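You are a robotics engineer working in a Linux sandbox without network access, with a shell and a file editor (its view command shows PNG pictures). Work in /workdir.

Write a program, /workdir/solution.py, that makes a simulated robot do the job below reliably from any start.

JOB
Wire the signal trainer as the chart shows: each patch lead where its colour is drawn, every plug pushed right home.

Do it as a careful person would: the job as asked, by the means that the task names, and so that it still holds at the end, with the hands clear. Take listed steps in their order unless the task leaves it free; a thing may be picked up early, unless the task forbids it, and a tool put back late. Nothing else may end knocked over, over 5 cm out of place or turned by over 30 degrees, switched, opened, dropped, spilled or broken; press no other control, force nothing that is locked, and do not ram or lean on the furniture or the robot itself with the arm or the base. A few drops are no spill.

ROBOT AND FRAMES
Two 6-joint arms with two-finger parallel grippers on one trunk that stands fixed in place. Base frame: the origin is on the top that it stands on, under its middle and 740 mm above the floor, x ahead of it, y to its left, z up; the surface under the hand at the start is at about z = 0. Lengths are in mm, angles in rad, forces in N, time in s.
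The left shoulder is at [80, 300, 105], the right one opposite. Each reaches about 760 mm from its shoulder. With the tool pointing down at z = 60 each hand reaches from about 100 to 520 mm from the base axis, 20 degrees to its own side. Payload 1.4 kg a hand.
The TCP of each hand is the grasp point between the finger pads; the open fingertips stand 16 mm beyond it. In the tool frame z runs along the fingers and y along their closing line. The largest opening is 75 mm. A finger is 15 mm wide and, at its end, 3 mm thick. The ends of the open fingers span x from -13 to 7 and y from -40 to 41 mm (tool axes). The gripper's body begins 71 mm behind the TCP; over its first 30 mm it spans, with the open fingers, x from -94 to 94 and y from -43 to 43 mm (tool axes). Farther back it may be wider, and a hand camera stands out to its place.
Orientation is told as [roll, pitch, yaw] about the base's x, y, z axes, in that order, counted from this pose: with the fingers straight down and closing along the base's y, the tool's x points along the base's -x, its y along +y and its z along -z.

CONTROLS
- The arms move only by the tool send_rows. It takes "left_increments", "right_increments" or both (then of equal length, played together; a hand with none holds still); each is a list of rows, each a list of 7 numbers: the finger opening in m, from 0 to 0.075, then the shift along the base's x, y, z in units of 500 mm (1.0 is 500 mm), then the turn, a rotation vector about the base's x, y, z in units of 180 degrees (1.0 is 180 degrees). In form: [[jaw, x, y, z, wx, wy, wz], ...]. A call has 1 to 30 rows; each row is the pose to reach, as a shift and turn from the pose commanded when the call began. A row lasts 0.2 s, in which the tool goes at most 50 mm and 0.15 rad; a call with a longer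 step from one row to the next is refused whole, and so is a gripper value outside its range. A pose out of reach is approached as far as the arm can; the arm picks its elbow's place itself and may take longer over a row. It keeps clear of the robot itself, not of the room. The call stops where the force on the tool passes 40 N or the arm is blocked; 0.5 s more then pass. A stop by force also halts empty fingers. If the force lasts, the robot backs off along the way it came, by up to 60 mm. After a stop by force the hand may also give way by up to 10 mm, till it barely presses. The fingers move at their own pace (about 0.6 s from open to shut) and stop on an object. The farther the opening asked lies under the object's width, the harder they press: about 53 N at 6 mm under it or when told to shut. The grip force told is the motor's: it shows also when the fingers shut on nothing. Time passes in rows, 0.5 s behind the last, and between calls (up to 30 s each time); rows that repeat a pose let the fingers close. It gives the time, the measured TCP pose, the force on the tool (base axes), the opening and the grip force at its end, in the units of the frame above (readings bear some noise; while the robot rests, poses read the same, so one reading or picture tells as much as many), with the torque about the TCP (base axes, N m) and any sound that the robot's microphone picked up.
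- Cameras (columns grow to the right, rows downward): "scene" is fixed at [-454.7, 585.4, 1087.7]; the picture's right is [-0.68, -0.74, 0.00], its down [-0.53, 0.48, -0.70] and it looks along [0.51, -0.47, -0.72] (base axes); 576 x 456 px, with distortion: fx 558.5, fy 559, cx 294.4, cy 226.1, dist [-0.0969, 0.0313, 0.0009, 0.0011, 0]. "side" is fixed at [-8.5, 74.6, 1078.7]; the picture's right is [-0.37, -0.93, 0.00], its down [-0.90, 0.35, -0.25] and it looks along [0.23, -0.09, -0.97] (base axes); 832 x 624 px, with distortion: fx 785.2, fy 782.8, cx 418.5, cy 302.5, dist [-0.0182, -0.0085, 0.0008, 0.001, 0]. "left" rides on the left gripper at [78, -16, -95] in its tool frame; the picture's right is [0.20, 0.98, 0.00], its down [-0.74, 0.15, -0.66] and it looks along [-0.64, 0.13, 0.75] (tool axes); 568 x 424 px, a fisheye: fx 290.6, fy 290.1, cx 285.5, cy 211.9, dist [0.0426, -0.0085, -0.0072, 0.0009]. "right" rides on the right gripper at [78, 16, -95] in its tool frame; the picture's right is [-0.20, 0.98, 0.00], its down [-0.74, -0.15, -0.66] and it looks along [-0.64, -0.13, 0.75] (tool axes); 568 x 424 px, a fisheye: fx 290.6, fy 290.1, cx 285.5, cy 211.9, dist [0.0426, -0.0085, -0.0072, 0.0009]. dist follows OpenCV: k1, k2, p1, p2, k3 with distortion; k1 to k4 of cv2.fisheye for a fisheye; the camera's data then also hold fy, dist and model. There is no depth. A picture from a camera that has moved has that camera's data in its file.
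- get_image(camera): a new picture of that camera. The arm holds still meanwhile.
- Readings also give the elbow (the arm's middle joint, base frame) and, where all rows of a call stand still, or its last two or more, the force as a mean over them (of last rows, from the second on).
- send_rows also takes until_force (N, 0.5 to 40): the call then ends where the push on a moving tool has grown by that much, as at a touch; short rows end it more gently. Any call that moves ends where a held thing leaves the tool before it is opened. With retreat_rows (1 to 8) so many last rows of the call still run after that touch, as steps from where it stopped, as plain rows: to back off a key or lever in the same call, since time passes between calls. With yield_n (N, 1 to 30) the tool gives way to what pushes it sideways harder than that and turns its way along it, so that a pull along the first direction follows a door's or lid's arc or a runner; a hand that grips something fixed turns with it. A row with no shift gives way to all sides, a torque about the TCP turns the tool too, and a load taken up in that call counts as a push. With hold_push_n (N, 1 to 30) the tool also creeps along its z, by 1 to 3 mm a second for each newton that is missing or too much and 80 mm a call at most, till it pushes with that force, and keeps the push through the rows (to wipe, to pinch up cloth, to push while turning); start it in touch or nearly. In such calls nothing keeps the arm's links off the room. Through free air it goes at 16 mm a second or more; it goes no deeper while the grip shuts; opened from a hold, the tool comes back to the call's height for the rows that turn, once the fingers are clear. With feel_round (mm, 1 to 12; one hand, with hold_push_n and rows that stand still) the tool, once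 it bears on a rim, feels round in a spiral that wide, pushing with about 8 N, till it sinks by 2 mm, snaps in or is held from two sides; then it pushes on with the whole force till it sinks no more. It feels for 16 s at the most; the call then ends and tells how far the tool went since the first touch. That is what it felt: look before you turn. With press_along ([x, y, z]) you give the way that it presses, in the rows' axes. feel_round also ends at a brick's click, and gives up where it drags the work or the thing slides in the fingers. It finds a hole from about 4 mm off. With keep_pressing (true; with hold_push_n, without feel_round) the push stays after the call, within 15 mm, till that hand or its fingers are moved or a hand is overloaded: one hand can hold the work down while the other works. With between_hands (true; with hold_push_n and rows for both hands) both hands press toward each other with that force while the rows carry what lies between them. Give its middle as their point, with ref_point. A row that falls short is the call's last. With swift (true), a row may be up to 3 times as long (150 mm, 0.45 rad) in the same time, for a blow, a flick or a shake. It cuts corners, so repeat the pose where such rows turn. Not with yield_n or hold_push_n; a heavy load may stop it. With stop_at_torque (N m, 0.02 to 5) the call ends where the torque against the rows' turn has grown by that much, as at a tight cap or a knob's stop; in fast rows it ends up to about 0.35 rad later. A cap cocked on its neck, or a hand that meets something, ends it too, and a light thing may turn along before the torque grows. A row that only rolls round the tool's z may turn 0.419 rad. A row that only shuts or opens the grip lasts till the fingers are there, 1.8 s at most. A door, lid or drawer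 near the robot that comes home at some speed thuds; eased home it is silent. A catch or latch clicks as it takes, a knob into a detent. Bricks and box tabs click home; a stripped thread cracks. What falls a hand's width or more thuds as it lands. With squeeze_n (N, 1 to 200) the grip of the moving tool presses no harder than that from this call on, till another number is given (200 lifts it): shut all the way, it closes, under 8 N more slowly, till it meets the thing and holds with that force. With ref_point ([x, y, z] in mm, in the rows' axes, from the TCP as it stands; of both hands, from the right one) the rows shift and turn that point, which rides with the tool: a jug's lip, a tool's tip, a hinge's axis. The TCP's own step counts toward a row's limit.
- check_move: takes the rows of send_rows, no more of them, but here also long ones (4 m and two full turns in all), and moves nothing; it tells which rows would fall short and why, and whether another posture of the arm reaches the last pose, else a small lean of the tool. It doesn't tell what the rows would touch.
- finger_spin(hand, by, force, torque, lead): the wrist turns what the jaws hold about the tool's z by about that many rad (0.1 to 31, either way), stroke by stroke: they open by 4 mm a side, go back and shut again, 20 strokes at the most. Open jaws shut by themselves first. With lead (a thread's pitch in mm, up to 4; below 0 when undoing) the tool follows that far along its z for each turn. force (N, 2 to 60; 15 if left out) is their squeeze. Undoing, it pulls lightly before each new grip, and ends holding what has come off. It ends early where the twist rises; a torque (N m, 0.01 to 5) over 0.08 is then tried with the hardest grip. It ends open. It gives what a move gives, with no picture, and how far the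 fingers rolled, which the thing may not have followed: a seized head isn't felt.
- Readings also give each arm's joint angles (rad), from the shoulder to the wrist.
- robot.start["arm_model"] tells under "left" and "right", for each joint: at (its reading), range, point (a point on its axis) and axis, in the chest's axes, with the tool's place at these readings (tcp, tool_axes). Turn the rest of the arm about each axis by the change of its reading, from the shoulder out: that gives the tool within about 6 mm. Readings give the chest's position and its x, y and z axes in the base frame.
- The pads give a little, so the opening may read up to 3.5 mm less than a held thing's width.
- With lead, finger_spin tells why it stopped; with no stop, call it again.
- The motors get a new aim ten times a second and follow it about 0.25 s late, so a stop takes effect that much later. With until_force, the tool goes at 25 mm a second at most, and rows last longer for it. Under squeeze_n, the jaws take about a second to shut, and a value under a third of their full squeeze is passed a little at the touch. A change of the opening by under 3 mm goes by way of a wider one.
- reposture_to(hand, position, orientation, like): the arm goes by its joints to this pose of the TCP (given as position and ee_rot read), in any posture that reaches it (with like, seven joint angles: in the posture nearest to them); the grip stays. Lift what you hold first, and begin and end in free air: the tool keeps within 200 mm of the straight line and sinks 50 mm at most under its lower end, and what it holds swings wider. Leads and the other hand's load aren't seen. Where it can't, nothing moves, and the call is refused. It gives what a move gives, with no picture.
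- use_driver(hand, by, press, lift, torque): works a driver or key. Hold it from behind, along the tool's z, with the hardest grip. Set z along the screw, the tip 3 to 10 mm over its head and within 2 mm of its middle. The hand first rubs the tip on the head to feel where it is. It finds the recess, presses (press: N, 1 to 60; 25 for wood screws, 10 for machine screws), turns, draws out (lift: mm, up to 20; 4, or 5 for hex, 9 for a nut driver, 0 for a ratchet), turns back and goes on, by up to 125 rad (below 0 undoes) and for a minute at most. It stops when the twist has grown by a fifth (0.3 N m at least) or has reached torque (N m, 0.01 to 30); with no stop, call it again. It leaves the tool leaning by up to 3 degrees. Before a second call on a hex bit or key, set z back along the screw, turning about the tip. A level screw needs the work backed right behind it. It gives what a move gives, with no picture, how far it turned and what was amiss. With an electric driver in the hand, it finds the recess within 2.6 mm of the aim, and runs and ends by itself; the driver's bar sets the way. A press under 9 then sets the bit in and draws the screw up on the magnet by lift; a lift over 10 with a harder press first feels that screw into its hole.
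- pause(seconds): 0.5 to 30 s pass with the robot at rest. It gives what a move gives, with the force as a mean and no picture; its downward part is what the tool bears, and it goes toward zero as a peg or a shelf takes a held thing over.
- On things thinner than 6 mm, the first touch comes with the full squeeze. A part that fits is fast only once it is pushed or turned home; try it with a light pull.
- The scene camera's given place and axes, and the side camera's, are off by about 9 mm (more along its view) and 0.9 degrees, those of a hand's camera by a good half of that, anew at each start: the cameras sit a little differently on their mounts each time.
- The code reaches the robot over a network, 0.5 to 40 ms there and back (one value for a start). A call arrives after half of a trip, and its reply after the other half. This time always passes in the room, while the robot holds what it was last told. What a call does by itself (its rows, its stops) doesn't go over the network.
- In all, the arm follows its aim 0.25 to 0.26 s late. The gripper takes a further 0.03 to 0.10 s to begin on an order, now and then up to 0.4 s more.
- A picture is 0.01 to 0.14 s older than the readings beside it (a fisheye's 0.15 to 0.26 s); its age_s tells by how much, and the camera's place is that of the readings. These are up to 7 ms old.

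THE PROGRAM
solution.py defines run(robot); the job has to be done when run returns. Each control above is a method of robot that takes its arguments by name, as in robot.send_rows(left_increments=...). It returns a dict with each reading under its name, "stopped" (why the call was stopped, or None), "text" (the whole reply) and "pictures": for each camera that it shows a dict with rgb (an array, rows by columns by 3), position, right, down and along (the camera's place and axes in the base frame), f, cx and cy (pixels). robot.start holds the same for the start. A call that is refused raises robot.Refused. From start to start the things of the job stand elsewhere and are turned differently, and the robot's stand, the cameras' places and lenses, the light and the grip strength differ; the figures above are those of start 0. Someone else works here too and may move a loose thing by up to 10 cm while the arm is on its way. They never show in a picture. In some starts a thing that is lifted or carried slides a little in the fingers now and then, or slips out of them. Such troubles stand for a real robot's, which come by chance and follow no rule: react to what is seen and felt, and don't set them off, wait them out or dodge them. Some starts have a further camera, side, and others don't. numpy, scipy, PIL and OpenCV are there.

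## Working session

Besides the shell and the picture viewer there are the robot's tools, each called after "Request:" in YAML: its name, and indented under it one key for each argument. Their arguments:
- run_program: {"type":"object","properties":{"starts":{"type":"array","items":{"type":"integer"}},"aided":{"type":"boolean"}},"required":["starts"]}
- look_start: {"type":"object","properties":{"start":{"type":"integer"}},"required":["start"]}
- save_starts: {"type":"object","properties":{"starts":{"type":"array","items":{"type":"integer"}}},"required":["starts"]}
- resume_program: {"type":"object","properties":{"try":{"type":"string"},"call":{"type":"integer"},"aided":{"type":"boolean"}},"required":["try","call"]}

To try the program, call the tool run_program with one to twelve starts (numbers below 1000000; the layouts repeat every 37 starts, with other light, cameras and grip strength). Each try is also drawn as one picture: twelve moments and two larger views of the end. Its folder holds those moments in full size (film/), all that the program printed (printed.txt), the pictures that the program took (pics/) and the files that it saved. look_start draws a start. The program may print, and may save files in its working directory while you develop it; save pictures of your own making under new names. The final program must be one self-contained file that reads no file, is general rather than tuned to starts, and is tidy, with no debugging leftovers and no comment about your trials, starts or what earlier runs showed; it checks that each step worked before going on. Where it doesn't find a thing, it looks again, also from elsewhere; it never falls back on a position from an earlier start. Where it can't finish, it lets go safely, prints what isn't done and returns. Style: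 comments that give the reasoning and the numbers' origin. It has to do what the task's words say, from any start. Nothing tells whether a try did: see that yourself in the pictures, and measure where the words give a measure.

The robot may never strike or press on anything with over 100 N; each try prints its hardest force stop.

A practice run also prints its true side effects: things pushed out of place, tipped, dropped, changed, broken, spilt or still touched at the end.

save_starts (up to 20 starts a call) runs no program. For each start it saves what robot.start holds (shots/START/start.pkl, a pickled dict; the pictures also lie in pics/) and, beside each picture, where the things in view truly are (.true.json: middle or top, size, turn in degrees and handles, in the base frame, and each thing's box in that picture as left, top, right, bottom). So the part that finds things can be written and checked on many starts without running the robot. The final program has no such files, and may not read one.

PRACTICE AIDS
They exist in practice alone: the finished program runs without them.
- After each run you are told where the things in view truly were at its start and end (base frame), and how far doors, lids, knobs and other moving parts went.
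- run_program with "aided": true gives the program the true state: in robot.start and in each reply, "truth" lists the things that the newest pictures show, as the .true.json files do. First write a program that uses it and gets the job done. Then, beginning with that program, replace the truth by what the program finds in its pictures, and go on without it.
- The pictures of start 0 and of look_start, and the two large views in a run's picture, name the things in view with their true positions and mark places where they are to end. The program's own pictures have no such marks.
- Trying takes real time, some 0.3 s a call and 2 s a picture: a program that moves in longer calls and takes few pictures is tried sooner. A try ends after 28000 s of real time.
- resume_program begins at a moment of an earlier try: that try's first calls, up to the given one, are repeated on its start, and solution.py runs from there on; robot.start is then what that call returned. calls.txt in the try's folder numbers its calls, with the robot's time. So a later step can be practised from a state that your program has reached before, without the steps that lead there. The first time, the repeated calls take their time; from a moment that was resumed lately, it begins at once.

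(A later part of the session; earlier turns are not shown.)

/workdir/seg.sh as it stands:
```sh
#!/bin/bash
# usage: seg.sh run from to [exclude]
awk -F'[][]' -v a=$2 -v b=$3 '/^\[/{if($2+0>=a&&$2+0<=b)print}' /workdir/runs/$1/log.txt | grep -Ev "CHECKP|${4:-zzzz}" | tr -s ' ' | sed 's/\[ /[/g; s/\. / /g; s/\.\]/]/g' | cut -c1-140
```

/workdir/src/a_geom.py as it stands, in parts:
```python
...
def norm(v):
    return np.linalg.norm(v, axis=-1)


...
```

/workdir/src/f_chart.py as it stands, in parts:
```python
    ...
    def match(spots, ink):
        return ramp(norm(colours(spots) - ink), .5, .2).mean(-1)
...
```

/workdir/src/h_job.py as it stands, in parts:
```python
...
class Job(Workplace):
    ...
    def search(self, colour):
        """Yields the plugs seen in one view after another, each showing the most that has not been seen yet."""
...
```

```bash
cd /workdir && cat src/e_bench.py
```

```text
# ---------------------------------------------------------------- what the hands must keep clear of

CHART_LEAN, CHART_HALF_WIDTH, CHART_HEIGHT = 30.5 * DEG, 214., 270.
PAD = np.array([1., 0., 11.])       # middle of the fingertips' pads, in the tool frame
PIN = TIP - HALF_BODY[0]
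OPENINGS = 28., 20.                 # around a plug: with 8 mm to spare a side, or 4 mm in a crowd
SHUT = 6.                           # fingers hide least when nearly shut; a cable still slips through
GRIP_BACK = 5.                      # gripped so far behind its middle, a plug ends well between the pads


def held_plug(grip):
    """Middle and axes, in the tool frame, of a plug held at grip = (x, y, z, slant)."""
    return grip[..., :3], turn(1, grip[..., 3] - np.pi / 2)


def held_tip(grip):
    middle, axes = held_plug(grip)
    return middle + TIP * axes[..., 0]


def turned(grip, slant):
    """The grips after turning to these slants; the plug turns about a point 10 mm behind its middle."""
    return np.c_[grip[:3] + 10 * vec(np.sin(slant) - np.sin(grip[3]), 0, np.cos(slant) - np.cos(grip[3])), slant]


def finger_rear(z):
    return np.interp(-z, [-16, 35, 58], [-5, -48, -96])


def finger_shape(opening):
    """One finger as measured from pictures: (level, front and rear, inner and outer face, xyz)."""
    z = np.linspace(16, -58, 11)[:, None]
    up = (16 - z) / 74
    x = np.c_[7 + 0 * z, finger_rear(z)]
    return np.stack([vec(x, opening / 2, z), vec(x, opening / 2 + 3 + np.c_[24 * up ** 1.5, 10 * up], z)], 2)


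def past_fingers(eye, points, opening):
    """1 for points (tool frame) that the hand's camera sees past the nearer finger, 0 for others."""
    part = np.maximum((np.sign(eye[1]) * opening / 2 - points[..., 1]) / (eye[1] - points[..., 1]), 0)
    x, _, z = np.moveaxis(points + part[..., None] * (eye - points), -1, 0)
    return ramp(np.maximum(x - 7, z - 16), -1, 1)


def hand_spheres(opening, camera):
    """The hand as spheres (x, y, z, radius); their margin grows with the distance from the fingertips."""
    spheres = []
    for front, rear in finger_shape(opening)[:, :, 1]:
        ring, radius = [front, rear, rear * [1, -1, 1], front * [1, -1, 1], front], (16 - front[2]) / 12
        for a, b in zip(ring, ring[1:]):
            spheres += [(*point, radius) for point in np.linspace(a, b, int(norm(b - a) / (7 + 2 * radius)) + 2)[1:]]
    spheres += [(x, y, z, 14) for x in (-88, -44, 0) for y in (-38, 0, 38) for z in (-72, -95)]
    spheres += [(-44, 0, -130, 40), (*camera + [4, 0, -5], 21)]
    spheres += [(x, camera[1] * x / 80, -101, 12) for x in (25, 45, 65)]
    return np.array(spheres)


def tip_drop(R, opening):
    """How far the lowest corner of the fingertips lies under the TCP."""
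    return -(R[..., 2, :] @ vec(*combos([-5, 7], [-3 - opening / 2, 3 + opening / 2], 16)).T).min(-1)


def open_sight(view, margin=7):
    """1 where a hand camera's picture shows the room, 0 where it shows the hand or the lens's rim."""
    lens, hidden = view.at(*view.arm.camera()), np.zeros(view.rgb.shape[:2], np.uint8)
    for side in (1, -1):
        uv = lens.project(finger_shape(view.width) * [1, side, 1])
        for level in range(len(uv) - 1):
            cv2.fillConvexPoly(hidden, cv2.convexHull(uv[level:level + 2].reshape(-1, 2).astype(np.int32)), 1)
    rail = lens.project(vec(7, np.linspace(-70, 70, 9), -65))
    cv2.fillPoly(hidden, [np.vstack([rail, rail[::-1] + [0, 300]]).astype(np.int32)], 1)
    hidden[norm(np.indices(hidden.shape).T - view.centre[::-1]).T > 1.07 * view.focal[0]] = 1
    return 1 - cv2.dilate(hidden, np.ones((2 * margin + 1,) * 2)).astype(np.float32)


def box_distance(points, low, high):
    over = np.maximum(low - points, points - high)
    return norm(np.maximum(over, 0)) + np.minimum(over.max(-1), 0)


def post_distance(points, xy, radius, top):
    return np.maximum(norm(points[..., :2] - xy) - radius, points[..., 2] - top)


class Tether:
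    """The cable of a held plug, wound about the fingers as about a drum.

    It leaves them on the side away from the pin (`way`) and runs to `anchor`: the seated other
    plug if `fixed`, else where the rest of the lead lies.
    """
    LENGTH, DRUM = 320., 38.

    def __init__(self, arm, q, way, anchor, fixed):
        self.kin, self.anchor, self.fixed = arm.kin, anchor, fixed
        self.exit = np.pi * (way < 0)
        self.bearing = 0.
        wound = self.along(q[None])[1][0]
        self.bearing = wrap(wound) + q[0] - q[5] + self.exit

    def along(self, q):
        """The anchor's bearing, the winding and the spare length at postures (last axis but one)."""
        p, R = self.kin.forward(q)
        to = self.anchor - p - R @ [-25, 0, -25]
        bearings = np.unwrap(np.insert(bearing(to), 0, self.bearing, -1))[..., 1:]
        wound = bearings - (q[..., 0] - q[..., 5]) - self.exit
        flat = norm(to[..., :2]) + self.DRUM * np.maximum(abs(wound) - 70 * DEG, 0)
        # The bends behind the two plugs take about 45 mm.
        return bearings, wound, self.LENGTH - 45 - np.hypot(flat, to[..., 2]) * self.fixed

    def after(self, q):
        moved = copy.copy(self)
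        moved.bearing = self.along(q)[0][-1]
        return moved

    def cost(self, q):
        _, wound, spare = self.along(q)
        return (np.maximum(abs(wound) / (130 * DEG) - 1, 0) ** 2 * 3 + np.maximum(1 - spare / 80, 0) ** 2 * 5).max(-1)


Grasp = collections.namedtuple('Grasp', 'cost p R grip opening')


class Bench:
    """Where the trainer, the chart and the table's edges are, and which sockets are filled."""

    def __init__(self, arms):
        self.arms = arms
        self.t, self.yaw = np.zeros(3), 0.
        self.chart = None               # foot of the chart's face: (middle, yaw)
        self.edges = []                 # (outward normal, offset): walls may stand at the table's edges
        self.seated = {}                # socket: colour
        self.twists = {}                # socket: bearing of a side of its plug, in the trainer's frame
        self.random, self.restless = np.random.default_rng(0), 0.

    def whim(self, n):
        """Random surcharges, so that what has failed is not tried the same way again."""
        return self.restless * self.random.random(n)

    @property
    def R(self):
        return turn(2, self.yaw)

    def local(self, points):
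        return (points - self.t) @ self.R

    def world(self, points):
        return points @ self.R.T + self.t

    def floor(self, points):
        """Height of the surface under points: the panel or the table."""
        return TOP * (box_distance(self.local(points) * [1, 1, 0] + UP, *CASE) < 0)

    def clearance(self, points, floor=0.):
        """Distance of points from everything above the `floor`, which is the table or the panel."""
        local = self.local(points)
        gaps = [post_distance(points, (0, 0), 55, 2000)]        # the pole of the cameras
        gaps += [box_distance(local, *CASE)] * (floor < TOP)
        gaps += [post_distance(local, xy, 12, TOP + 25) for xy in KNOBS]
        gaps += [post_distance(local, SOCKETS[i, :2], 8, TOP + 38) for i in self.seated]
        for arm in self.arms:
            gaps += [post_distance(points, arm.kin.base[:2], 50, 150),
                     box_distance(points - arm.kin.base, [-38, -102, -20], [38, 102, 15])]
        if self.chart is None:          # until it is found, it may stand anywhere behind the trainer
            behind, half_width = local - [55, 0, 0], 330
        else:
            behind, half_width = (points - self.chart[0]) @ turn(2, self.chart[1]), CHART_HALF_WIDTH
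        gaps += [behind @ [-np.cos(CHART_LEAN), 0, np.sin(CHART_LEAN)]]
        gaps[-1] = np.maximum.reduce([gaps[-1], abs(behind[..., 1]) - half_width, behind[..., 2] - CHART_HEIGHT])
        gaps += [offset - points @ normal for normal, offset in self.edges]
        return np.minimum.reduce(gaps)

    def shown(self, eye, points):
        """Whether points lie in the open, with nothing known between them and the eye."""
        way = points[:, None] + np.arange(0, 130, 8)[:, None] * unit(eye - points)[:, None]
        return (self.clearance(way).min(1) > 1) & (unit(eye - points)[:, 2] > .45)

    def thicket(self, points):
        """0 to 1: whether seated leads may arch up to these points; they stand 100 to 145 mm high."""
        beside = box_distance(self.local(points) * [1, 1, 0] + UP, *CASE)
        return bool(self.seated) * ramp(beside, 70, 30) * ramp(points[..., 2], 150, 120)

    def room(self, arm, q, opening, floor=None, grip=None):
        """Least clearance of the hand, and of a plug held at `grip`, at motor angles q.

        The fingertips may touch the `floor`, if one is given.
        """
        spheres = hand_spheres(opening, arm.mount.t)
        if grip is not None:
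            spheres = np.vstack([spheres, np.r_[held_tip(grip), 3], np.r_[(held_tip(grip) + grip[:3]) / 2, 7]])
        q = q + arm.bend(q)
        (p, R), joints = arm.kin.forward(q), arm.kin.joints(q)
        points = p[..., None, :] + spheres[:, :3] @ inv(R)
        # The motor of the wrist's second joint stands out from the wrist centre.
        motor = apply(turn(2, q[..., 0]) @ turn(1, arm.kin.plane(q)[1]), [70, 0, 0])[..., None, :]
        points = np.concatenate([points, joints[..., 3:, :], joints[..., 3:, :] + motor], -2)
        radii = np.r_[spheres[:, 3], 42, 45]
        height = points[..., 2] + (0 if floor is None else np.r_[ramp(spheres[:, 2], -30, 0) * 20, 0, 0] - floor)
        shoulder, upper = joints[..., :1, :], joints[..., 1:2, :] - joints[..., :1, :]
        along = np.clip(((points - shoulder) * upper).sum(-1) / (upper * upper).sum(-1), 0, 1)
        own_arm = norm(points - shoulder - along[..., None] * upper) - 45
        return (np.minimum.reduce([self.clearance(points, floor or 0), height, own_arm]) - radii).min(-1)

    def cost(self, arm, q, opening, wanted=10., floor=None, tether=None):
        """Price of passing through the postures q (last axis but one): infinite if impossible."""
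        margin = arm.kin.margin(q).min(-1)
        cost = np.full(margin.shape, np.inf)
        possible = margin > .035
        if possible.any():
            room = self.room(arm, q[possible], opening, floor).min(-1)
            cost[possible] = np.where(room < 0, np.inf, 2 * ramp(room, wanted, 0) ** 2
                                      + ramp(margin[possible], .2, .035) ** 2)
        return cost + (tether.cost(q) if tether else 0)

    # ------------------------------------------------------------ choosing poses

    def viewpoints(self, arm, target, distances, lowest, tilts=(-40, -25, -10, 5, 15)):
        """Postures in which the target shows just ahead of the fingers, and their prices."""
        side, tilt, distance = combos(bearing(arm.kin.base - target) + np.arange(-100, 101, 20) * DEG,
                                      np.array(tilts) * DEG, distances)
        R = tool_axes(side, tilt)
        p = target - apply(R, arm.mount.t + distance[:, None] * unit(vec(-.35, -arm.mount.t[1] / 200, 1)))
        q = arm.solve(p, R)
        cost = self.cost(arm, q[:, None], arm.jaw, wanted=40) + np.where(p[:, 2] < lowest, np.inf, 0)
        return q, cost + ramp(-tilt, -.2, .7) ** 2 + 3 * self.thicket(p + R @ PAD)

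    def straddles(self, arm, plug, opening, along, way, lean, roll, skew):
        """Poses of the open fingers about a plug, `along` mm ahead of its middle, and their prices."""
        pose = plug.pose
        R = turn(2, pose[3] + skew) @ turn(0, roll) @ tool_axes((way < 0) * np.pi, way * lean)
        # The fingertips go down to the floor, unless the plug hangs well above it.
        spot = pose[:3] + along * plug_axes(pose)[:, 0]
        height = max(plug.floor, spot[2] - 13) + tip_drop(R, 12)
        p = spot - R[:, :, 0] - R[:, :, 2] * ((spot[2] - R[:, 2, 0] - height) / R[:, 2, 2])[:, None]
        q = arm.solve(p[:, None] + np.array([0, 30])[:, None] * UP, R[:, None])
        tips = vec(*combos([-5, 1, 7], np.outer([-1, 1], np.linspace(min(10, opening / 2), opening / 2 + 4, 4)), 13))
        return p, R, (self.cost(arm, q, opening, floor=plug.floor) + self.whim(len(p))
                      + 25 * plug.clutter(p[:, None] + tips @ inv(R)).mean(1))

    def grasps(self, arm, plug, opening):
        """Ways to take a plug so that it can be turned upright, cheapest first.

        The slant is the pin's angle from the fingers' direction toward the camera side. The
        hand leans over the plug's cable end if it can, so that little turning is left to do.
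        """
        pose, wide = plug.pose, opening > 24
        way, lean, roll, skew = combos([1, -1], np.r_[-30:10:10, 10:41:5] * DEG, np.arange(-20, 21, 10) * DEG,
                                       np.array([-30, -15, 0, 15, 30] if wide else [0]) * DEG)
        p, R, cost = self.straddles(arm, plug, opening, -GRIP_BACK, way, lean, roll, skew)
        grip = np.c_[apply(inv(R), pose[:3] - p) * [1, 0, 1], way * (np.pi / 2 - pose[4] - lean)]
        cost += (ramp(abs(grip[:, 3]), 55 * DEG, 110 * DEG) * 4 + (roll / (13 * DEG)) ** 2
                 + (skew / (16 * DEG)) ** 2 + 1.5 * (not wide))
        cost[lean > np.where(way > 0, 31, 41) * DEG] = np.inf       # the fingers' sloping edge limits this
        return [Grasp(cost[i], p[i], R[i], grip[i], opening) for i in np.argsort(cost) if cost[i] < np.inf]

    def any_grasp(self, arm, plug):
        """The best way to get hold of a hemmed-in plug by its sleeve or its body."""
        way, lean, roll, skew = combos([1, -1], *[np.arange(-n, n + 1, 15) * DEG for n in (30, 30, 45)])
        found = []
        for along, opening, surcharge in ((-19, 20, 1), (-19, 13, 2.5), (-7, 28, 0), (-7, 20, 1.5), (-7, 15, 4),
                                          (7, 28, .3), (7, 20, 1.8), (7, 15, 4)):
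            p, R, cost = self.straddles(arm, plug, opening, along, way, lean, roll, skew)
            cost += surcharge + (lean / .6) ** 2 + (roll / .4) ** 2 + (skew * 20 / opening / .45) ** 2
            found.append(Grasp(cost.min(), p[cost.argmin()], R[cost.argmin()], None, opening))
        return min(found, key=lambda grasp: grasp.cost)

    def crowding(self, points, clutter, takers):
        """Price of leaving a plug on the points (last axis but one), for one of these arms to take it."""
        crowd = clutter(points[..., None, :] + 18 * heading(np.arange(4) * np.pi / 2)).mean((-1, -2))
        reach = np.min([abs(norm(points.mean(-2) - arm.kin.base) - 330) for arm in takers], 0)
        return 8 * ramp(self.clearance(points).min(-1), 65, 0) + 10 * crowd + 10 * ramp(reach, 110, 250)

    def clearings(self, arm, plug, grasp, anchor, takers):
        """Where to lay down a plug so that it is easy to take, as (price, p, R, its pose there)."""
        at = plug.pose[:3]
        x, y, yaw = combos(np.arange(-240, 241, 20.), np.arange(-240, 241, 20.), np.arange(-60, 61, 30) * DEG)
        spots = at + vec(x, y, -plug.floor)
        along = spots[:, None] + np.array([-40, -15, 10, 35])[:, None] * heading(plug.pose[3] + yaw)[:, None]
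        # The cable comes from the anchor and turns the plug round unless the pin points away from it.
        against = 1 - (unit(spots - anchor) * heading(plug.pose[3] + yaw)).sum(-1)
        cost = (self.crowding(along, plug.clutter, takers) + norm(spots - at) / 80 + abs(yaw)
                + against + 10 * ramp(norm(spots - anchor), 200, 280) + self.whim(len(spots)))
        best = np.argsort(np.where(norm(spots - at) > 30, cost, np.inf))[:150]
        p, R = spots[best] + apply(turn(2, yaw[best]), grasp.p - at), turn(2, yaw[best]) @ grasp.R
        cost = cost[best] + self.cost(arm, arm.solve(p, R)[:, None], grasp.opening, 20., 0.)
        found = []
        for i in np.argsort(cost)[:10]:
            laid = plug._replace(pose=np.r_[spots[best[i], :2], 6, plug.pose[3] + yaw[best[i]], 0, 0], floor=0., sure=False)
            then = min([again.cost for taker in takers for again in self.grasps(taker, laid, OPENINGS[0])[:1]] + [15])
            found.append((cost[i] + then, p[i], R[i], laid))
        return sorted((way for way in found if way[0] < np.inf), key=lambda way: way[0])

    def open_spot(self, arm, socket, clutter, takers):
        """A free place on the table that an arm reaches, within a lead's length of a socket."""
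        hole = self.world(SOCKETS[socket]) * [1, 1, 0]
        spots = hole + grid(-260, 261, -260, 261, 20.).reshape(-1, 3)
        around = spots[:, None] + 30 * heading(np.arange(6) * np.pi / 3) + 6 * UP
        return spots[np.argmin(self.crowding(around, clutter, takers) + self.crowding(around, clutter, [arm])
                               + 20 * ramp(norm(spots - hole), 190, 270) + self.whim(len(spots)))]

    def over(self, arm, spot, heights, near):
        """The easiest posture that holds the hand over a spot at one of these heights, the first preferred."""
        side, tilt, rank = combos(np.arange(12) * np.pi / 6, np.arange(-75, 76, 15) * DEG, np.arange(len(heights)))
        q = arm.solve(spot * [1, 1, 0] + np.array(heights)[rank, None] * UP, tool_axes(side, tilt))
        cost = self.cost(arm, q[:, None], 12, 30.) + 2 * rank + norm((q - near)[:, 3:])
        if cost.min() == np.inf:
            raise Setback('the hand cannot be held over a free place')
        return q[cost.argmin()]

    def pivots(self, arm, grip, goal, near, tether):
        """Ways to turn a held plug to the slant `goal` against a wall of the trainer.

        The pin's tip creeps up the wall while the hand swings up and in: first till the plug is
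        nearly upright, then tilting. Returns (price, direction of the push, p, R, grips) along it.
        """
        walls = ([(x, s * CASE[1, 1], -s * np.pi / 2) for s in (1, -1) for x in np.linspace(-112, 22, 6)]
                 + [(CASE[0, 0], y, 0.) for y in np.linspace(-126, 126, 9)])
        wall, skew, dip = combos(np.arange(len(walls)), np.array([-20, 0, 20]) * DEG, np.array([35, 42, 50]) * DEG)
        x, y, push = np.array(walls)[wall].T
        spot, push = self.world(vec(x, y, 0)), push + self.yaw + skew
        way, part = 1 if grip[3] > goal else -1, np.linspace(0, 1, 9)
        last = way * 10 * DEG - goal
        first = way * np.minimum(np.pi / 2 - dip - way * grip[3], way * last)
        R = tool_axes(push[:, None] + (way < 0) * np.pi, first[:, None] + ramp(part, .35, 1) * (last - first[:, None]))
        grips = turned(grip, grip[3] + part * (goal - grip[3]))
        p = (spot - 2 * heading(push))[:, None] + (TOP - 22 + 9 * part)[:, None] * UP - apply(R, held_tip(grips))
        cost = (self.cost(arm, arm.solve(p[:, ::2], R[:, ::2]), 12, wanted=6, tether=tether) + (norm(spot - near) / 140) ** 2
                + abs(skew) * 2 + ramp(dip, 50 * DEG, 35 * DEG) ** 2 + self.whim(len(p)))
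        return [(cost[i], heading(push[i]), p[i], R[i], grips) for i in np.argsort(cost)[:8] if cost[i] < np.inf]

    def insertions(self, arm, socket, slants, tether=None, sides=None, opening=18):
        """Ways to hold a plug upright over a socket, as (price, camera side, slant), cheapest first."""
        hole = self.world(SOCKETS[socket])
        side, slant = combos(bearing(arm.kin.base - hole) + np.arange(-120, 121, 10) * DEG if sides is None else sides, slants)
        R = tool_axes(side, -slant)
        p = hole - R @ PAD + TIP * UP
        q = arm.solve(p[:, None] + np.array([-PIN + 4, 25])[:, None] * UP, R[:, None])
        cost = (self.cost(arm, q, opening, 15., tether=tether) + ((slant - 21 * DEG) / (12 * DEG)) ** 2
                + .1 * q[:, 0, 5] ** 2 + self.whim(len(p)))
        return [(cost[i], side[i], slant[i]) for i in np.argsort(cost) if cost[i] < np.inf]

    def slant_for(self, arm, socket):
        """The best slant for an arm at a socket, such that 5 degrees more or less will do as well; or None."""
        ways = self.insertions(arm, socket, np.arange(5, 36, 5) * DEG)
        slants = {round(slant / DEG) for _, _, slant in ways}
        return next((slant for _, _, slant in ways if {round(slant / DEG) + d for d in (-5, 5)} <= slants), None)


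def panel_white(views):
    """A camera's colour cast, from the brighter half of the white panel (views in its frame)."""
    spots = grid(-110, 25, -130, 130, 5., TOP)
    paper = np.concatenate([sample(v.rgb, v.project(spots)) for v in views]).reshape(-1, 3).astype(float)
    paper = np.median(paper[paper.sum(1) >= np.median(paper.sum(1))], 0) + 1
    return paper / paper.mean()


def find_edges(views):
    """Straight ends of the table's green top near the trainer, as (normal, offset) in its frame."""
    spots = grid(-480, 421, -520, 521, 5.)
    table, seen = np.zeros((2,) + spots.shape[:2], bool)
    for view in views:
        rgb = smooth(sample(view.rgb, view.project(spots)) / panel_white([view]), .7)
        shows = rgb.min(-1) > 0
        green = norm(rgb / (rgb.sum(-1, keepdims=True) + 1e-9) - TABLE_HUE) < .025
        table |= ndimage.binary_opening(green, np.ones((7, 7)))
        seen |= shows
    edges = []
    for side in (0, np.pi / 2, -np.pi / 2) if table.sum() > 2000 else ():
        normals = heading(side + np.arange(-15, 15.1, .5) * DEG)
        reach = np.sort(spots[table] @ normals.T, 0)
        i = reach[-150:].var(0).argmin()        # the true edge has most of the table right along it
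        beyond = spots @ normals[i] - reach[-60, i]
        if (seen & (beyond > 20) & (beyond < 30)).sum() > 200:
            edges.append((normals[i], reach[-60, i]))
    return edges
```

```bash
cd /workdir && sed -n '/^class Kinematics/,$p' src/a_geom.py; sed -n '/^def past_fingers/,$p' src/d_plug.py | head -70
```

```text
class Kinematics:
    """Closed-form model of an arm: a yaw joint, three parallel pitch joints, two wrist joints."""
    USED = [0, 1, 3, 4, 5, 6]           # the third of the seven listed joints is fixed

    def __init__(self, start, hand):
        model, chest = start['arm_model'][hand], np.array(start['chest position'])
        at, self.range, points, axes = (np.array(model[k], float)[self.USED]
                                        for k in ('at', 'range', 'point', 'axis'))
        self.range[0] = np.sort(self.range[0] * np.sign(axes[0, 2]))    # the left yaw reads mirrored
        self.range[2, 0] = max(self.range[2, 0], .6)                    # a nearly stretched arm is limp
        # Turn the model to the posture with the upper arm upright and the tool straight down.
        chain = np.vstack([points, model['tcp']]) + chest
        change = np.array([0, 0, 1, 1, 1, 0]) * np.pi / 2 - at
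        for i in range(5, -1, -1):
            chain[i + 1:] = (chain[i + 1:] - chain[i]) @ exp_rot(unit(axes[i]) * change[i]).T + chain[i]
        self.base = chain[0] * [1, 1, 0]
        wrist = vec(chain[5, 0], self.base[1], chain[4, 2])
        self.wrist = DOWN @ (wrist - chain[6])
        # Links in the arm's plane, as complex numbers (outward + i * up).
        self.links = np.diff(np.vstack([self.base, chain[1:4], wrist]) @ [1, 0, 1j])

    def plane(self, q):
        pitch = np.cumsum(q[..., :4] * [0, 1, 1, 1], -1) - np.array([0, 0, .5, 1]) * np.pi
        return np.cumsum(self.links * np.exp(-1j * pitch), -1), pitch[..., 3]

    def joints(self, q):
        """Places of shoulder, elbow, wrist pitch joint and wrist centre."""
        c = self.plane(q)[0]
        return self.base + c.real[..., None] * heading(q[..., :1]) + c.imag[..., None] * UP

    def forward(self, q):
        R = (turn(2, q[..., 0]) @ turn(1, self.plane(q)[1]) @ turn(0, np.pi / 2 - q[..., 4])
             @ turn(2, -q[..., 5]) @ DOWN)
        return self.joints(q)[..., 3, :] - R @ self.wrist, R

    def inverse(self, p, R):
        w = p + R @ self.wrist - self.base
        yaw = bearing(w)
        M = turn(2, -yaw) @ R @ DOWN
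        pitch = np.arctan2(M[..., 0, 2], M[..., 2, 2])
        shoulder, upper, fore, last = self.links
        c = np.hypot(w[..., 0], w[..., 1]) + 1j * w[..., 2] - shoulder - last * np.exp(-1j * pitch)
        bend = np.arccos(np.clip((abs(c) ** 2 - abs(upper) ** 2 - abs(fore) ** 2)
                                 / (2 * abs(upper * fore)), -1, 1))
        lean = np.angle((abs(upper) + abs(fore) * np.exp(-1j * bend)) * upper / c)
        elbow = bend + np.angle(fore / upper) + np.pi / 2
        return vec(yaw, lean, elbow, pitch + np.pi - lean - elbow,
                   np.pi / 2 + np.arcsin(np.clip(M[..., 1, 2], -1, 1)),
                   -np.arctan2(M[..., 1, 0], M[..., 1, 1]))

    def margin(self, q):
        """Distance (rad) to the nearest joint limit."""
        return np.minimum(q - self.range[:, 0], self.range[:, 1] - q).min(-1)

    def limited(self, q):
        return np.clip(q, self.range[:, 0] + .03, self.range[:, 1] - .03)

    def jacobian(self, q, point):
        """Motion (m/rad) of a point of the tool for each joint."""
        p, R = self.forward(q + 1e-4 * np.eye(7, 6))
        moved = p + R @ point
        return (moved[:6] - moved[6]).T * 10

    def gravity(self, q):
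        """Rough weight torques (N m), from lumped masses (kg) along a light arm."""
        def energy(q):
            z = self.plane(q)[0].imag
            p, R = self.forward(q)
            return (z @ [.75, 1.25, .95, .4] + .7 * (p + R @ [-40, 0, -110])[..., 2]) * 9.81e-3
        e = energy(q[..., None, :] + 1e-4 * np.eye(7, 6))
        return (e[..., 6:] - e[..., :6]) / 1e-4


class View:
    """A picture with its lens and its place; the columns of R are right, down and along."""

    def __init__(self, picture, t=None, R=None):
        self.picture, self.rgb = picture, picture['rgb']
        self.t = np.array(picture['position'], float) if t is None else t
        self.R = R if R is not None else Rotation.from_matrix(
            np.array([picture[k] for k in ('right', 'down', 'along')]).T).as_matrix()
        self.focal = np.array([picture['f'], picture.get('fy', picture['f'])])
        self.centre = np.array([picture['cx'], picture['cy']])
        self.dist = np.array(picture.get('dist', np.zeros(5)), float)
        self.fisheye = picture.get('model') == 'fisheye'

    def at(self, t, R):
        view = copy.copy(self)
        view.t, view.R = t, R
        return view

    def within(self, t, R):
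        """The same view, told in the frame that stands at (t, R)."""
        return self.at(R.T @ (self.t - t), R.T @ self.R)

    def lens(self, c):
        """Pixels of points in camera axes; points far outside the lens's field land off the picture."""
        x, y, z = c[..., 0], c[..., 1], c[..., 2]
        r = np.hypot(x, y) + 1e-9
        angle = np.arctan2(r, z)
        if self.fisheye:
            gain = angle * np.polyval(np.r_[self.dist[3::-1], 1], angle * angle) / r
            flat = np.where((angle < 1.25)[..., None], c[..., :2] * gain[..., None], 9)
        else:
            k1, k2, p1, p2, k3 = self.dist
            x, y = x / np.maximum(z, 1), y / np.maximum(z, 1)
            r2 = x * x + y * y
            gain = 1 + r2 * (k1 + r2 * (k2 + r2 * k3))
            flat = np.where((angle < .85)[..., None],
                            vec(x * gain + 2 * p1 * x * y + p2 * (r2 + 2 * x * x),
                                y * gain + 2 * p2 * x * y + p1 * (r2 + 2 * y * y)), 9)
        return flat * self.focal + self.centre

    def project(self, points):
        return self.lens((points - self.t) @ self.R)

    def ray(self, uv):
        flat = (np.asarray(uv, float) - self.centre) / self.focal
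        if self.fisheye:
            angle = r = norm(flat)
            for _ in range(8):
                angle = r / np.polyval(np.r_[self.dist[3::-1], 1], np.minimum(angle, 1.25) ** 2)
            c = np.concatenate([unit(flat) * np.sin(angle)[..., None], np.cos(angle)[..., None]], -1)
        else:
            flat = cv2.undistortPoints(flat.reshape(-1, 1, 2), np.eye(3), self.dist).reshape(flat.shape)
            c = unit(vec(flat[..., 0], flat[..., 1], 1))
        return c @ self.R.T

    def on_plane(self, uv, z):
        ray = self.ray(uv)
        return self.t + ray * (z - self.t[2]) / ray[..., 2:]


def sample(image, uv):
    """Bilinear values of an image at any array of pixels; 0 outside."""
    flat = uv.reshape(-1, 2).astype(np.float32)
    n = len(flat)
    flat = np.pad(flat, ((0, -n % 1024), (0, 0))).reshape(-1, 1024, 2)
    values = cv2.remap(image, flat, None, cv2.INTER_LINEAR)
    return values.reshape((-1,) + image.shape[2:])[:n].reshape(uv.shape[:-1] + image.shape[2:])


def grid(x0, x1, y0, y1, step, z=0.):
    return vec(np.arange(x0, x1, step)[:, None], np.arange(y0, y1, step), z)
```

```bash
cd /workdir && for a in "4 28 80" "18 233 296" "18 805 866" "25 93 150" "25 529 590"; do set -- $a; echo "== $a"; ./seg.sh 037_start$1 $2 $3 "travel|plans|outside|trainer|plugs" | head -11 | cut -c1-120; done
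```

```text
== 4 28 80
[28] == PLAN green 11 right cost 0.37 0.99 slant 60.04 at [-200 -153.6 6.7] open 28.0 roll 0.0
[30] over it [-0 0.8 0.5] q 0.72 of 0.78
[31] down [-1.4 -0 8.3] [-1.8 -0.4 2 ]
[32] down [-0.8 0.8 3.1] [-0.5 -3.3 10.9]
[41] gripped [-1.8 0.1 3.6] 15.3 2.5
[52] gripped [-0.7 0.8 3.2] 14.8 2.5
[63] gripped [-2.5 -0.5 2.9] 15.3 3.0
[74] gripped [0.2 -0.1 2.2] 15.3 4.9
[74] SETBACK the plug was not gripped by its sides
== 18 233 296
[233] == PLAN yellow 3 left cost 0.09 1.58 slant -54.71 at [-55.4 204.8 8.6] open 28.0 roll 0.0
[235] over it [-1 -0.8 -1.4] q 0.65 of 0.79
[236] down [-0.1 -0.2 8.6] [1.1 -0.1 3.6]
[237] down [-0.4 0.5 -1.1] [-4.1 -0.2 11.2]
[246] gripped [2.9 -1.4 -0.1] 16.4 5.6
[257] gripped [2.5 -0.3 -0.9] 16.2 5.7
[268] gripped [2.6 -2.8 -1.2] 16.0 5.4
[279] gripped [3.2 1 -1.1] 16.1 6.2
[279] SETBACK the plug was not gripped by its sides
== 18 805 866
[805] == PLAN blue 6 right cost 0.0 4.26 slant -51.42 at [-216.1 158.2 10.4] open 28.0 roll 0.0
[808] down [1.8 0.8 12.3] [-1.1 1.2 4.2]
[809] down [-0.7 -0.2 -0.1] [0.1 -2.3 11.3]
[818] gripped [0.6 2 1 ] 15.6 5.8
[829] gripped [-1.4 2.7 0.8] 15.5 4.6
[840] gripped [1.3 1.8 0.5] 15.5 5.9
[851] gripped [-2.7 2.7 0.2] 15.5 5.6
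[851] SETBACK the plug was not gripped by its sides
== 25 93 150
[93] == PLAN green 2 right cost 3.29 10.78 slant 100.2 at [-201.5 -122.3 12 ] open 28.0 roll 0.0
[96] over it [-2.6 -0.6 0.6] q 0.74 of 0.77
[97] down [-1.3 -2 6.7] [0.8 0.7 2 ]
[98] down [-1.4 -0.4 0.4] [-0.9 -0.1 10 ]
[107] gripped [-1.6 -0.7 0.6] 16.2 7.0
[118] gripped [0.9 -1.8 1.1] 16.5 7.5
[129] gripped [0.5 -2.9 0.4] 16.5 6.9
[140] gripped [-0.1 -0 0.6] 16.2 7.2
[140] SETBACK the plug was not gripped by its sides
== 25 529 590
[529] == PLAN red 0 right cost 4.42 9.78 slant 100.01 at [-124.5 146.5 58.3] open 28.0 roll 0.0
[532] over it [1.6 -1 -1 ] q 0.75 of 0.83
[533] down [0 -0.7 8.4] [0.2 0.8 2.1]
[534] down [-0.3 -1.2 -0.5] [3.9 2.2 12.1]
[543] gripped [-3 -2.7 -0.4] 16.2 6.5
[554] gripped [-1.5 -2 -0.4] 16.5 7.0
[565] gripped [-0.9 -3.9 -0.2] 16.2 7.4
[576] gripped [0.8 -1.2 -0.5] 16.0 7.0
[576] SETBACK the plug was not gripped by its sides
```

```bash
cd /workdir && cat t35.py | head -30; python3 t35.py 036; python3 t35.py 037
```

```text
import sys,glob,re,collections
# outcome of each take by the width at the grip
rows=[]
for run in sys.argv[1:]:
  for d in sorted(glob.glob(f'runs/{run}_start*'),key=lambda d:int(d.split('start')[1])):
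    cur=None
    for l in open(d+'/log.txt'):
        m=re.match(r'\[(\d+)\] *(.*)',l)
        if not m: continue
        n,t=m.groups(); w=t.split()
        if t.startswith('== PLAN'): cur=dict(name=run+':'+d.split('start')[1]+':'+n,w=[],sl=float(w[w.index('slant')+1]),op=float(w[w.index('open')+1]),piv=0,cost=float(w[6]))
        if not cur: continue
        if w[0]=='gripped': cur['w'].append(float(w[-2]))
        if w[0]=='pivoted': cur['piv']+=1
        if w[0]=='hover': cur['out']='ok'; rows.append(cur); cur=None
        elif w[0]=='SETBACK': cur['out']=' '.join(w[2:6]); rows.append(cur); cur=None
for r in rows:
    if r['out']!='ok' or r['w'][-1]>12.6 or r['piv']>1: print(r['name'],'slant %.0f open %.0f cost %.1f'%(r['sl'],r['op'],r['cost']),r['w'],r['piv'],r['out'])
print(len(rows),sum(r['out']=='ok' for r in rows))
036:0:264 slant -55 open 28 cost 0.7 [16.2, 16.2, 16.2, 16.2] 1 plug slipped from the
036:0:296 slant -55 open 28 cost 0.1 [16.2, 16.2, 16.2, 16.2] 1 plug slipped from the
036:0:327 slant -55 open 28 cost 0.9 [16.2, 16.2, 16.2, 16.2] 1 plug slipped from the
036:0:396 slant -50 open 28 cost 0.9 [11.7] 1 plug did not go
036:0:471 slant -51 open 28 cost 5.6 [] 0 fingers came down on
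036:0:485 slant -70 open 28 cost 1.6 [11.7] 1 plug did not go
036:1:252 slant 70 open 28 cost 1.4 [6.8] 0 plug was not gripped
036:1:271 slant 60 open 28 cost 0.8 [14.5, 14.5, 14.5, 14.5] 1 plug slipped from the
036:1:336 slant -55 open 28 cost 0.0 [11.8] 2 ok
036:1:405 slant 90 open 28 cost 2.5 [11.8] 1 left arm was held
036:1:440 slant -58 open 28 cost 1.3 [16.3, 16.3, 16.2, 16.2] 1 plug slipped from the
036:1:471 slant 60 open 28 cost 6.9 [] 0 fingers came down on
036:1:495 slant -50 open 28 cost 5.3 [15.1, 15.1, 15.1, 15.1] 0 right arm was held
036:3:482 slant -50 open 28 cost 0.0 [] 0 fingers came down on
036:5:301 slant -54 open 28 cost 0.0 [11.1, 11.0, 11.7] 3 plug did not turn
036:5:355 slant -55 open 28 cost 0.2 [11.9] 2 ok
036:5:575 slant -55 open 28 cost 0.1 [] 0 fingers came down on
036:5:585 slant -55 open 28 cost 0.0 [11.7] 2 ok
036:5:666 slant -55 open 28 cost 0.7 [] 0 fingers came down on
036:5:723 slant -65 open 28 cost 0.9 [15.1, 15.1, 15.0, 15.0] 3 plug did not turn
036:7:390 slant -65 open 28 cost 1.7 [15.0, 15.0, 15.0, 15.0] 1 ok
036:9:660 slant -55 open 28 cost 0.3 [] 0 fingers came down on
036:10:336 slant -50 open 28 cost 0.3 [11.8] 2 ok
036:10:508 slant -50 open 28 cost 0.0 [11.4] 2 ok
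036:13:67 slant -70 open 28 cost 1.5 [11.7] 2 ok
036:13:488 slant 66 open 28 cost 7.3 [14.8, 14.8, 14.6, 14.6] 0 plug was not gripped
036:16:322 slant 60 open 28 cost 1.3 [3.1] 0 plug was not gripped
036:16:387 slant -50 open 28 cost 0.0 [] 0 fingers came down on
036:16:397 slant -55 open 28 cost 0.8 [] 0 fingers came down on
036:16:474 slant -55 open 28 cost 0.9 [11.7] 1 plug did not go
036:19:82 slant 65 open 28 cost 2.7 [10.9, 13.0, 12.8, 12.8, 12.8] 1 ok
036:19:195 slant -51 open 28 cost 0.0 [15.4, 15.4, 15.4, 15.4] 1 plug slipped from the
036:19:857 slant -70 open 28 cost 1.9 [0.0] 0 plug was not gripped
036:24:194 slant -55 open 28 cost 4.7 [15.8, 15.8, 15.8, 15.8] 1 plug slipped from the
155 129
037:1:767 slant -65 open 28 cost 1.3 [12.4] 0 right arm was held
037:1:1197 slant 70 open 28 cost 4.5 [12.6] 1 left arm was held
037:4:28 slant 60 open 28 cost 0.4 [15.3, 14.8, 15.3, 15.3] 0 plug was not gripped
037:5:277 slant -50 open 28 cost 4.1 [11.6] 1 clear way for the
037:5:319 slant -55 open 28 cost 0.1 [11.6] 3 clear way for the
037:5:392 slant -60 open 28 cost 0.6 [11.8] 3 plug did not turn
037:5:679 slant 60 open 28 cost 2.1 [12.7] 1 ok
037:5:1294 slant -55 open 28 cost 0.1 [11.7] 0 right arm was held
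037:8:75 slant -80 open 28 cost 3.4 [11.8] 3 plug did not turn
037:8:788 slant -70 open 28 cost 1.3 [15.4, 14.9, 12.0] 3 plug did not turn
037:8:1195 slant -70 open 28 cost 1.7 [11.8] 1 plug slipped from the
037:9:754 slant 100 open 28 cost 3.9 [11.5] 3 plug did not turn
037:9:821 slant -69 open 28 cost 1.7 [11.5] 1 clear way for the
037:11:404 slant -50 open 28 cost 0.2 [11.9] 3 ok
037:11:588 slant 90 open 28 cost 3.2 [11.9] 2 ok
037:11:904 slant 62 open 28 cost 0.8 [] 0 loose black plug was
037:11:1322 slant 89 open 28 cost 6.3 [0.0] 0 plug was not gripped
037:18:233 slant -55 open 28 cost 0.1 [16.4, 16.2, 16.0, 16.1] 0 plug was not gripped
037:18:298 slant -55 open 28 cost 0.7 [16.2, 16.2, 16.2, 16.2] 0 plug was not gripped
037:18:805 slant -51 open 28 cost 0.0 [15.6, 15.5, 15.5, 15.5] 0 plug was not gripped
037:18:869 slant -50 open 28 cost 0.6 [15.8, 15.6, 15.4, 15.1] 0 plug was not gripped
037:18:948 slant -60 open 28 cost 0.4 [16.3, 16.2, 16.3, 16.2] 0 plug was not gripped
037:24:675 slant -50 open 28 cost 0.0 [11.8] 2 clear way for the
037:25:93 slant 100 open 28 cost 3.3 [16.2, 16.5, 16.5, 16.2] 0 plug was not gripped
037:25:179 slant 91 open 28 cost 2.8 [11.8] 2 ok
037:25:529 slant 100 open 28 cost 4.4 [16.2, 16.5, 16.2, 16.0] 0 plug was not gripped
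037:25:832 slant -55 open 28 cost 0.3 [11.8] 1 clear way for the
146 123
```

```bash
cd /workdir && sed -n '/^def fit_plug/,/^COLLAR_HEIGHT/p' src/d_plug.py; cat > t48.py <<'E'
import sys,glob,re,numpy as np
# seen roll of a plug against the width at the first light grip
rows=[]
for run in sys.argv[1:]:
  for d in sorted(glob.glob(f'runs/{run}_start*'),key=lambda d:int(d.split('start')[1])):
    cur=None; last=''
    for l in open(d+'/log.txt'):
        m=re.match(r'\[(\d+)\] *(.*)',l)
        if not m: continue
        n,t=m.groups(); w=t.split()
        if w[0]=='plugs': last=t
        if t.startswith('== PLAN'):
            at=np.array(re.search(r'at \[([^\]]+)\]',t).group(1).split(),float); best=(99,0,0,0)
            for q,p,dr in re.findall(r'q([\d\.]+)!? \[([^\]]+)\] -?\d+( d-?\d+ r-?\d+)?',last):
                e=np.linalg.norm(np.array(p.split(),float)-at); dd,rr=map(int,re.findall(r'-?\d+',dr)) if dr else (0,0); best=min(best,(e,dd,rr,float(q)))
            cur=dict(name=run+':'+d.split('start')[1]+':'+n,z=at[2],b=best,roll=float(w[-1]),sl=float(w[w.index('slant')+1]),c=w[2])
        if cur and w[0]=='gripped':
            cur['w']=float(w[-2]); rows.append(cur); cur=None
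for r in sorted(rows,key=lambda r:r['w']):
    if r['w']>12.8 or abs(r['b'][2])>9: print(r['name'],r['c'][:3],'z%.0f d%d r%d q%.2f'%(r['z'],*r['b'][1:]),'hand %.0f'%(r['roll']*np.sign(r['sl'])),'w',r['w'])
print(len(rows))
E
python3 t48.py 036 037
```

```text
def fit_plug(sights, x, floor, freedom):
    """Refines a plug's pose x in (view, layers) pairs; returns it and its worst fit in them.

    With `freedom` near 0 the plug lies flat at the height `floor`; at 1 its cable may have
    tipped it up, rolled it or lifted it off.
    """
    def fits(population, blur):
        return np.array([plug_fit(v, layers, population[:, :3], plug_axes(population), blur)
                         for v, layers in sights])

    def score(population, blur):
        support, length = np.swapaxes(fits(population, blur), 0, 1)
        lifted = population[:, 2] - floor - resting_height(population)
        return ((support - .3 * length).sum(0) - 4 * np.log1p((lifted / 2) ** 2) - 3 * np.minimum(lifted + 2, 0) ** 2
                - 2 * ((population[:, 4:] / freedom / [.3, .45]) ** 2).sum(1))
    best = optimise(score, x, [2.5, 2.5, 1 + 2 * freedom, .2, .2 * freedom, .3 * freedom], rounds=16)
    support, length = fits(best[None], 1.5)[..., 0].T
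    backward = np.mean([reversed_by(*sight, best[:3], plug_axes(best)[:, 0]) for sight in sights])
    return best, (support / length).min() - .35 * backward


def plug_candidates(view, layers, middles):
    """The few poses, at these middles and of any heading, that best fit a flat plug."""
    i, angle = combos(np.arange(len(middles)), np.arange(24) * np.pi / 12)
    poses = np.c_[middles[i], angle, np.zeros((len(i), 2))]
    fits = np.concatenate([np.divide(*plug_fit(view, layers, part[:, :3], plug_axes(part), 2.5))
                           for part in np.array_split(poses, len(poses) // 4000 + 1)])
    chosen = []
    while len(chosen) < 8 and fits.max() > .25:
        chosen.append(poses[fits.argmax()])
        fits[(norm(poses[:, :3] - chosen[-1][:3]) < 14) & (np.cos(angle - chosen[-1][3]) > 0)] = 0
    return chosen


# How far a plug may stand proud of its socket (mm), and how it may be turned in it.
RISES, TWISTS = np.arange(-1, 7.1, .25), np.arange(0, 90, 5) * DEG
COLLAR_HEIGHT = 1.3
036:1:304 gre z6 d0 r14 q0.43 hand 10 w 11.5
036:13:429 blu z20 d38 r-35 q0.68 hand 10 w 11.7
036:3:497 bla z8 d0 r50 q0.62 hand -0 w 11.8
037:1:613 gre z13 d-8 r-26 q0.65 hand -10 w 11.8
037:8:545 bla z8 d-3 r-15 q0.67 hand -0 w 11.8
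037:8:1195 bla z7 d6 r25 q0.59 hand -10 w 11.8
037:19:560 bla z6 d-1 r-23 q0.87 hand -10 w 11.8
037:24:756 bla z10 d6 r13 q0.62 hand -0 w 11.8
037:24:901 whi z25 d43 r-14 q0.73 hand 10 w 11.8
037:25:179 gre z11 d-1 r20 q0.81 hand 0 w 11.8
037:25:615 red z11 d18 r-24 q0.72 hand 10 w 11.8
037:25:1033 bla z11 d8 r32 q0.61 hand -0 w 11.8
037:11:530 blu z60 d-1 r11 q0.71 hand 0 w 11.9
037:19:437 bla z6 d0 r-41 q0.73 hand 0 w 11.9
037:9:882 bla z16 d3 r-23 q0.65 hand 0 w 12.1
036:1:271 gre z6 d0 r0 q0.80 hand 0 w 14.5
036:7:29 gre z6 d0 r0 q0.81 hand 0 w 14.6
036:21:140 yel z6 d0 r0 q0.84 hand -0 w 14.6
036:13:488 bla z6 d-1 r-39 q0.76 hand 20 w 14.8
036:21:189 yel z6 d0 r0 q0.87 hand -0 w 14.9
036:0:137 yel z7 d0 r0 q0.83 hand -0 w 15.0
036:7:390 blu z7 d0 r0 q0.77 hand -0 w 15.0
036:1:52 gre z6 d0 r0 q0.81 hand -0 w 15.1
036:1:495 yel z16 d5 r-15 q0.72 hand -10 w 15.1
036:3:66 gre z6 d0 r0 q0.76 hand -0 w 15.1
036:5:723 blu z6 d0 r0 q0.77 hand -0 w 15.1
036:21:281 red z6 d0 r0 q0.79 hand -0 w 15.1
036:0:232 red z5 d0 r0 q0.84 hand -0 w 15.3
036:10:289 yel z7 d0 r0 q0.82 hand -0 w 15.3
036:10:401 red z6 d0 r0 q0.80 hand -0 w 15.3
037:4:28 gre z7 d0 r0 q0.78 hand 0 w 15.3
036:1:111 gre z7 d0 r0 q0.82 hand 0 w 15.4
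036:19:195 yel z10 d-1 r28 q0.82 hand -0 w 15.4
037:8:788 bla z6 d0 r0 q0.83 hand -0 w 15.4
036:21:232 red z6 d0 r0 q0.78 hand -0 w 15.6
037:4:402 red z19 d26 r-21 q0.80 hand -0 w 15.6
037:18:805 blu z10 d-1 r-35 q0.84 hand -0 w 15.6
036:24:194 yel z24 d45 r-18 q0.67 hand -0 w 15.8
037:18:869 blu z6 d0 r0 q0.78 hand -0 w 15.8
037:18:1047 blu z16 d0 r0 q0.83 hand -0 w 15.8
036:0:264 red z6 d0 r0 q0.79 hand -0 w 16.2
036:0:296 red z7 d0 r0 q0.83 hand -0 w 16.2
036:0:327 red z7 d0 r0 q0.82 hand -0 w 16.2
037:18:298 yel z14 d0 r0 q0.85 hand -0 w 16.2
037:25:93 gre z12 d0 r0 q0.77 hand 0 w 16.2
037:25:529 red z58 d0 r-28 q0.83 hand 0 w 16.2
036:1:440 yel z60 d2 r-28 q0.69 hand -0 w 16.3
037:18:948 blu z9 d0 r0 q0.81 hand -0 w 16.3
037:18:233 yel z9 d0 r0 q0.79 hand -0 w 16.4
292
```

```bash
cd /workdir && for a in "5 277 312" "5 319 372" "9 821 870" "24 675 725" "25 832 868"; do set -- $a; echo "== $a"; ./seg.sh 037_start$1 $2 $3 "plans|outside|trainer|plugs|down|over it|pivot [0-9]|gripped" | grep -B12 SETBACK | cut -c1-120; done
```

```text
== 5 277 312
[277] == PLAN yellow 3 left cost 4.14 5.03 slant -49.96 at [17.9 181.9 5.7] open 28.0 roll 0.0
[277] travel left way 1 to [6.1 186.9 46.8]
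[287] taken [-2.7 0 16.6] -50 truth [-0.2 -1.9 18.5] -48
[287] travel left way 2 to [-4.8 181.9 65.8]
[296] pivoted at [-4.8 153.3 88.7] wound, spare [138.2 144.4]
[297] held [8.1 0 19.7] 18 -> [8.8 0.5 20.1] 17 sc 70 far 70@17 w 11.6 truth [8.9 1.3 18.8] 15
[298] travel left spare -37 to [-0.3 15.1 122.8]
[298] SETBACK no clear way for the left arm
== 5 319 372
[319] travel left way 1 to [7.5 193.2 47.1]
[329] taken [-3.1 0 15.8] -55 truth [3.9 0.1 14 ] -53
[329] travel left way 1 to [22 180.9 65.2]
[338] pivoted at [22 153.1 88.7] wound, spare [129 127.8]
[339] held [8.2 0 19.6] 18 -> [7.8 0.8 16.6] 10 sc 57 far 57@10 w 11.8 truth [11.4 0.6 12 ] 8
[339] travel left way 2 to [-5.6 169.2 75.5]
[347] pivoted at [-5.6 150.6 86.2] wound, spare [138.1 143.3]
[348] held [9.1 0.8 16.2] 18 -> [8.9 0.6 14.7] 10 sc 62 far 61@10 w 11.8 truth [11.1 0 12 ] 8
[348] travel left way 2 to [21.4 167.5 74.3]
[356] pivoted at [21.4 148.6 85.2] wound, spare [125.4 138.3]
[357] held [10.4 0.6 14.3] 19 -> [10 0.6 13.9] 15 sc 67 far 67@15 w 11.8 truth [11.9 0.1 11.9] 12
[358] travel left spare -36 to [2.1 11.8 117 ]
[358] SETBACK no clear way for the left arm
== 9 821 870
[821] == PLAN black 13 right cost 1.72 19.57 slant -69.44 at [-28.9 -189.2 8.3] open 28.0 roll 9.95
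[821] travel right way 1 to [-31.8 -181.8 48.7]
[830] taken [-3.7 -0 12.6] -69
[830] travel right way 1 to [-165.6 -112.7 59.4]
[842] pivoted at [-137.1 -123.1 88.1] wound, spare [-156 76]
[843] held [9.4 0 18.4] 22 -> [12.1 0.5 13.1] 107 sc 30 far 42@107 w 11.2
[843] travel right spare -69 to [-99.3 176.9 63.8]
[843] SETBACK no clear way for the right arm
== 24 675 725
[675] == PLAN black 13 right cost 0.0 3.17 slant -50.33 at [96.8 -261.6 5.4] open 28.0 roll 0.0
[675] travel right way 1 to [83.8 -258.9 46.8]
[684] taken [-2.8 -0 17.3] -50
[684] travel right way 2 to [8.8 -179.6 66.4]
[695] pivoted at [18.5 -153.1 89.2] wound, spare [-162.5 168.3]
[696] held [7.9 0 20.4] 18 -> [9 -0.5 14.5] 56 sc 12 far 27@56 w 11.8
[696] travel right way 2 to [-4.3 -181.5 68.4]
[706] pivoted at [-4.3 -151.6 86.2] wound, spare [-10.9 205.2]
[707] held [4.1 -0.5 18.3] 20 -> [10.8 -1.1 9.8] 108 sc -6 far 15@108 w 11.6
[707] travel right spare -20 to [-100.3 178.8 60.7]
[707] SETBACK no clear way for the right arm
== 25 832 868
[832] == PLAN blue 6 right cost 0.34 1.99 slant -54.93 at [2.1 209.2 6.6] open 28.0 roll 0.0
[832] travel right way 1 to [-8.2 205 47.1]
[842] taken [-3.1 -0 15 ] -55 truth [3.6 1.5 15.3] -54
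[842] travel right way 1 to [-44.4 178.8 64.4]
[852] pivoted at [-34.7 152.1 88 ] wound, spare [155.3 121.6]
[853] held [8.7 0 18.6] 21 -> [7.1 -0.3 14.8] 13 sc 42 far 44@12 w 11.8 truth [12.4 2.8 10.3] 10
[854] travel right spare -10 to [3.6 -88.3 117 ]
[854] SETBACK no clear way for the right arm
```

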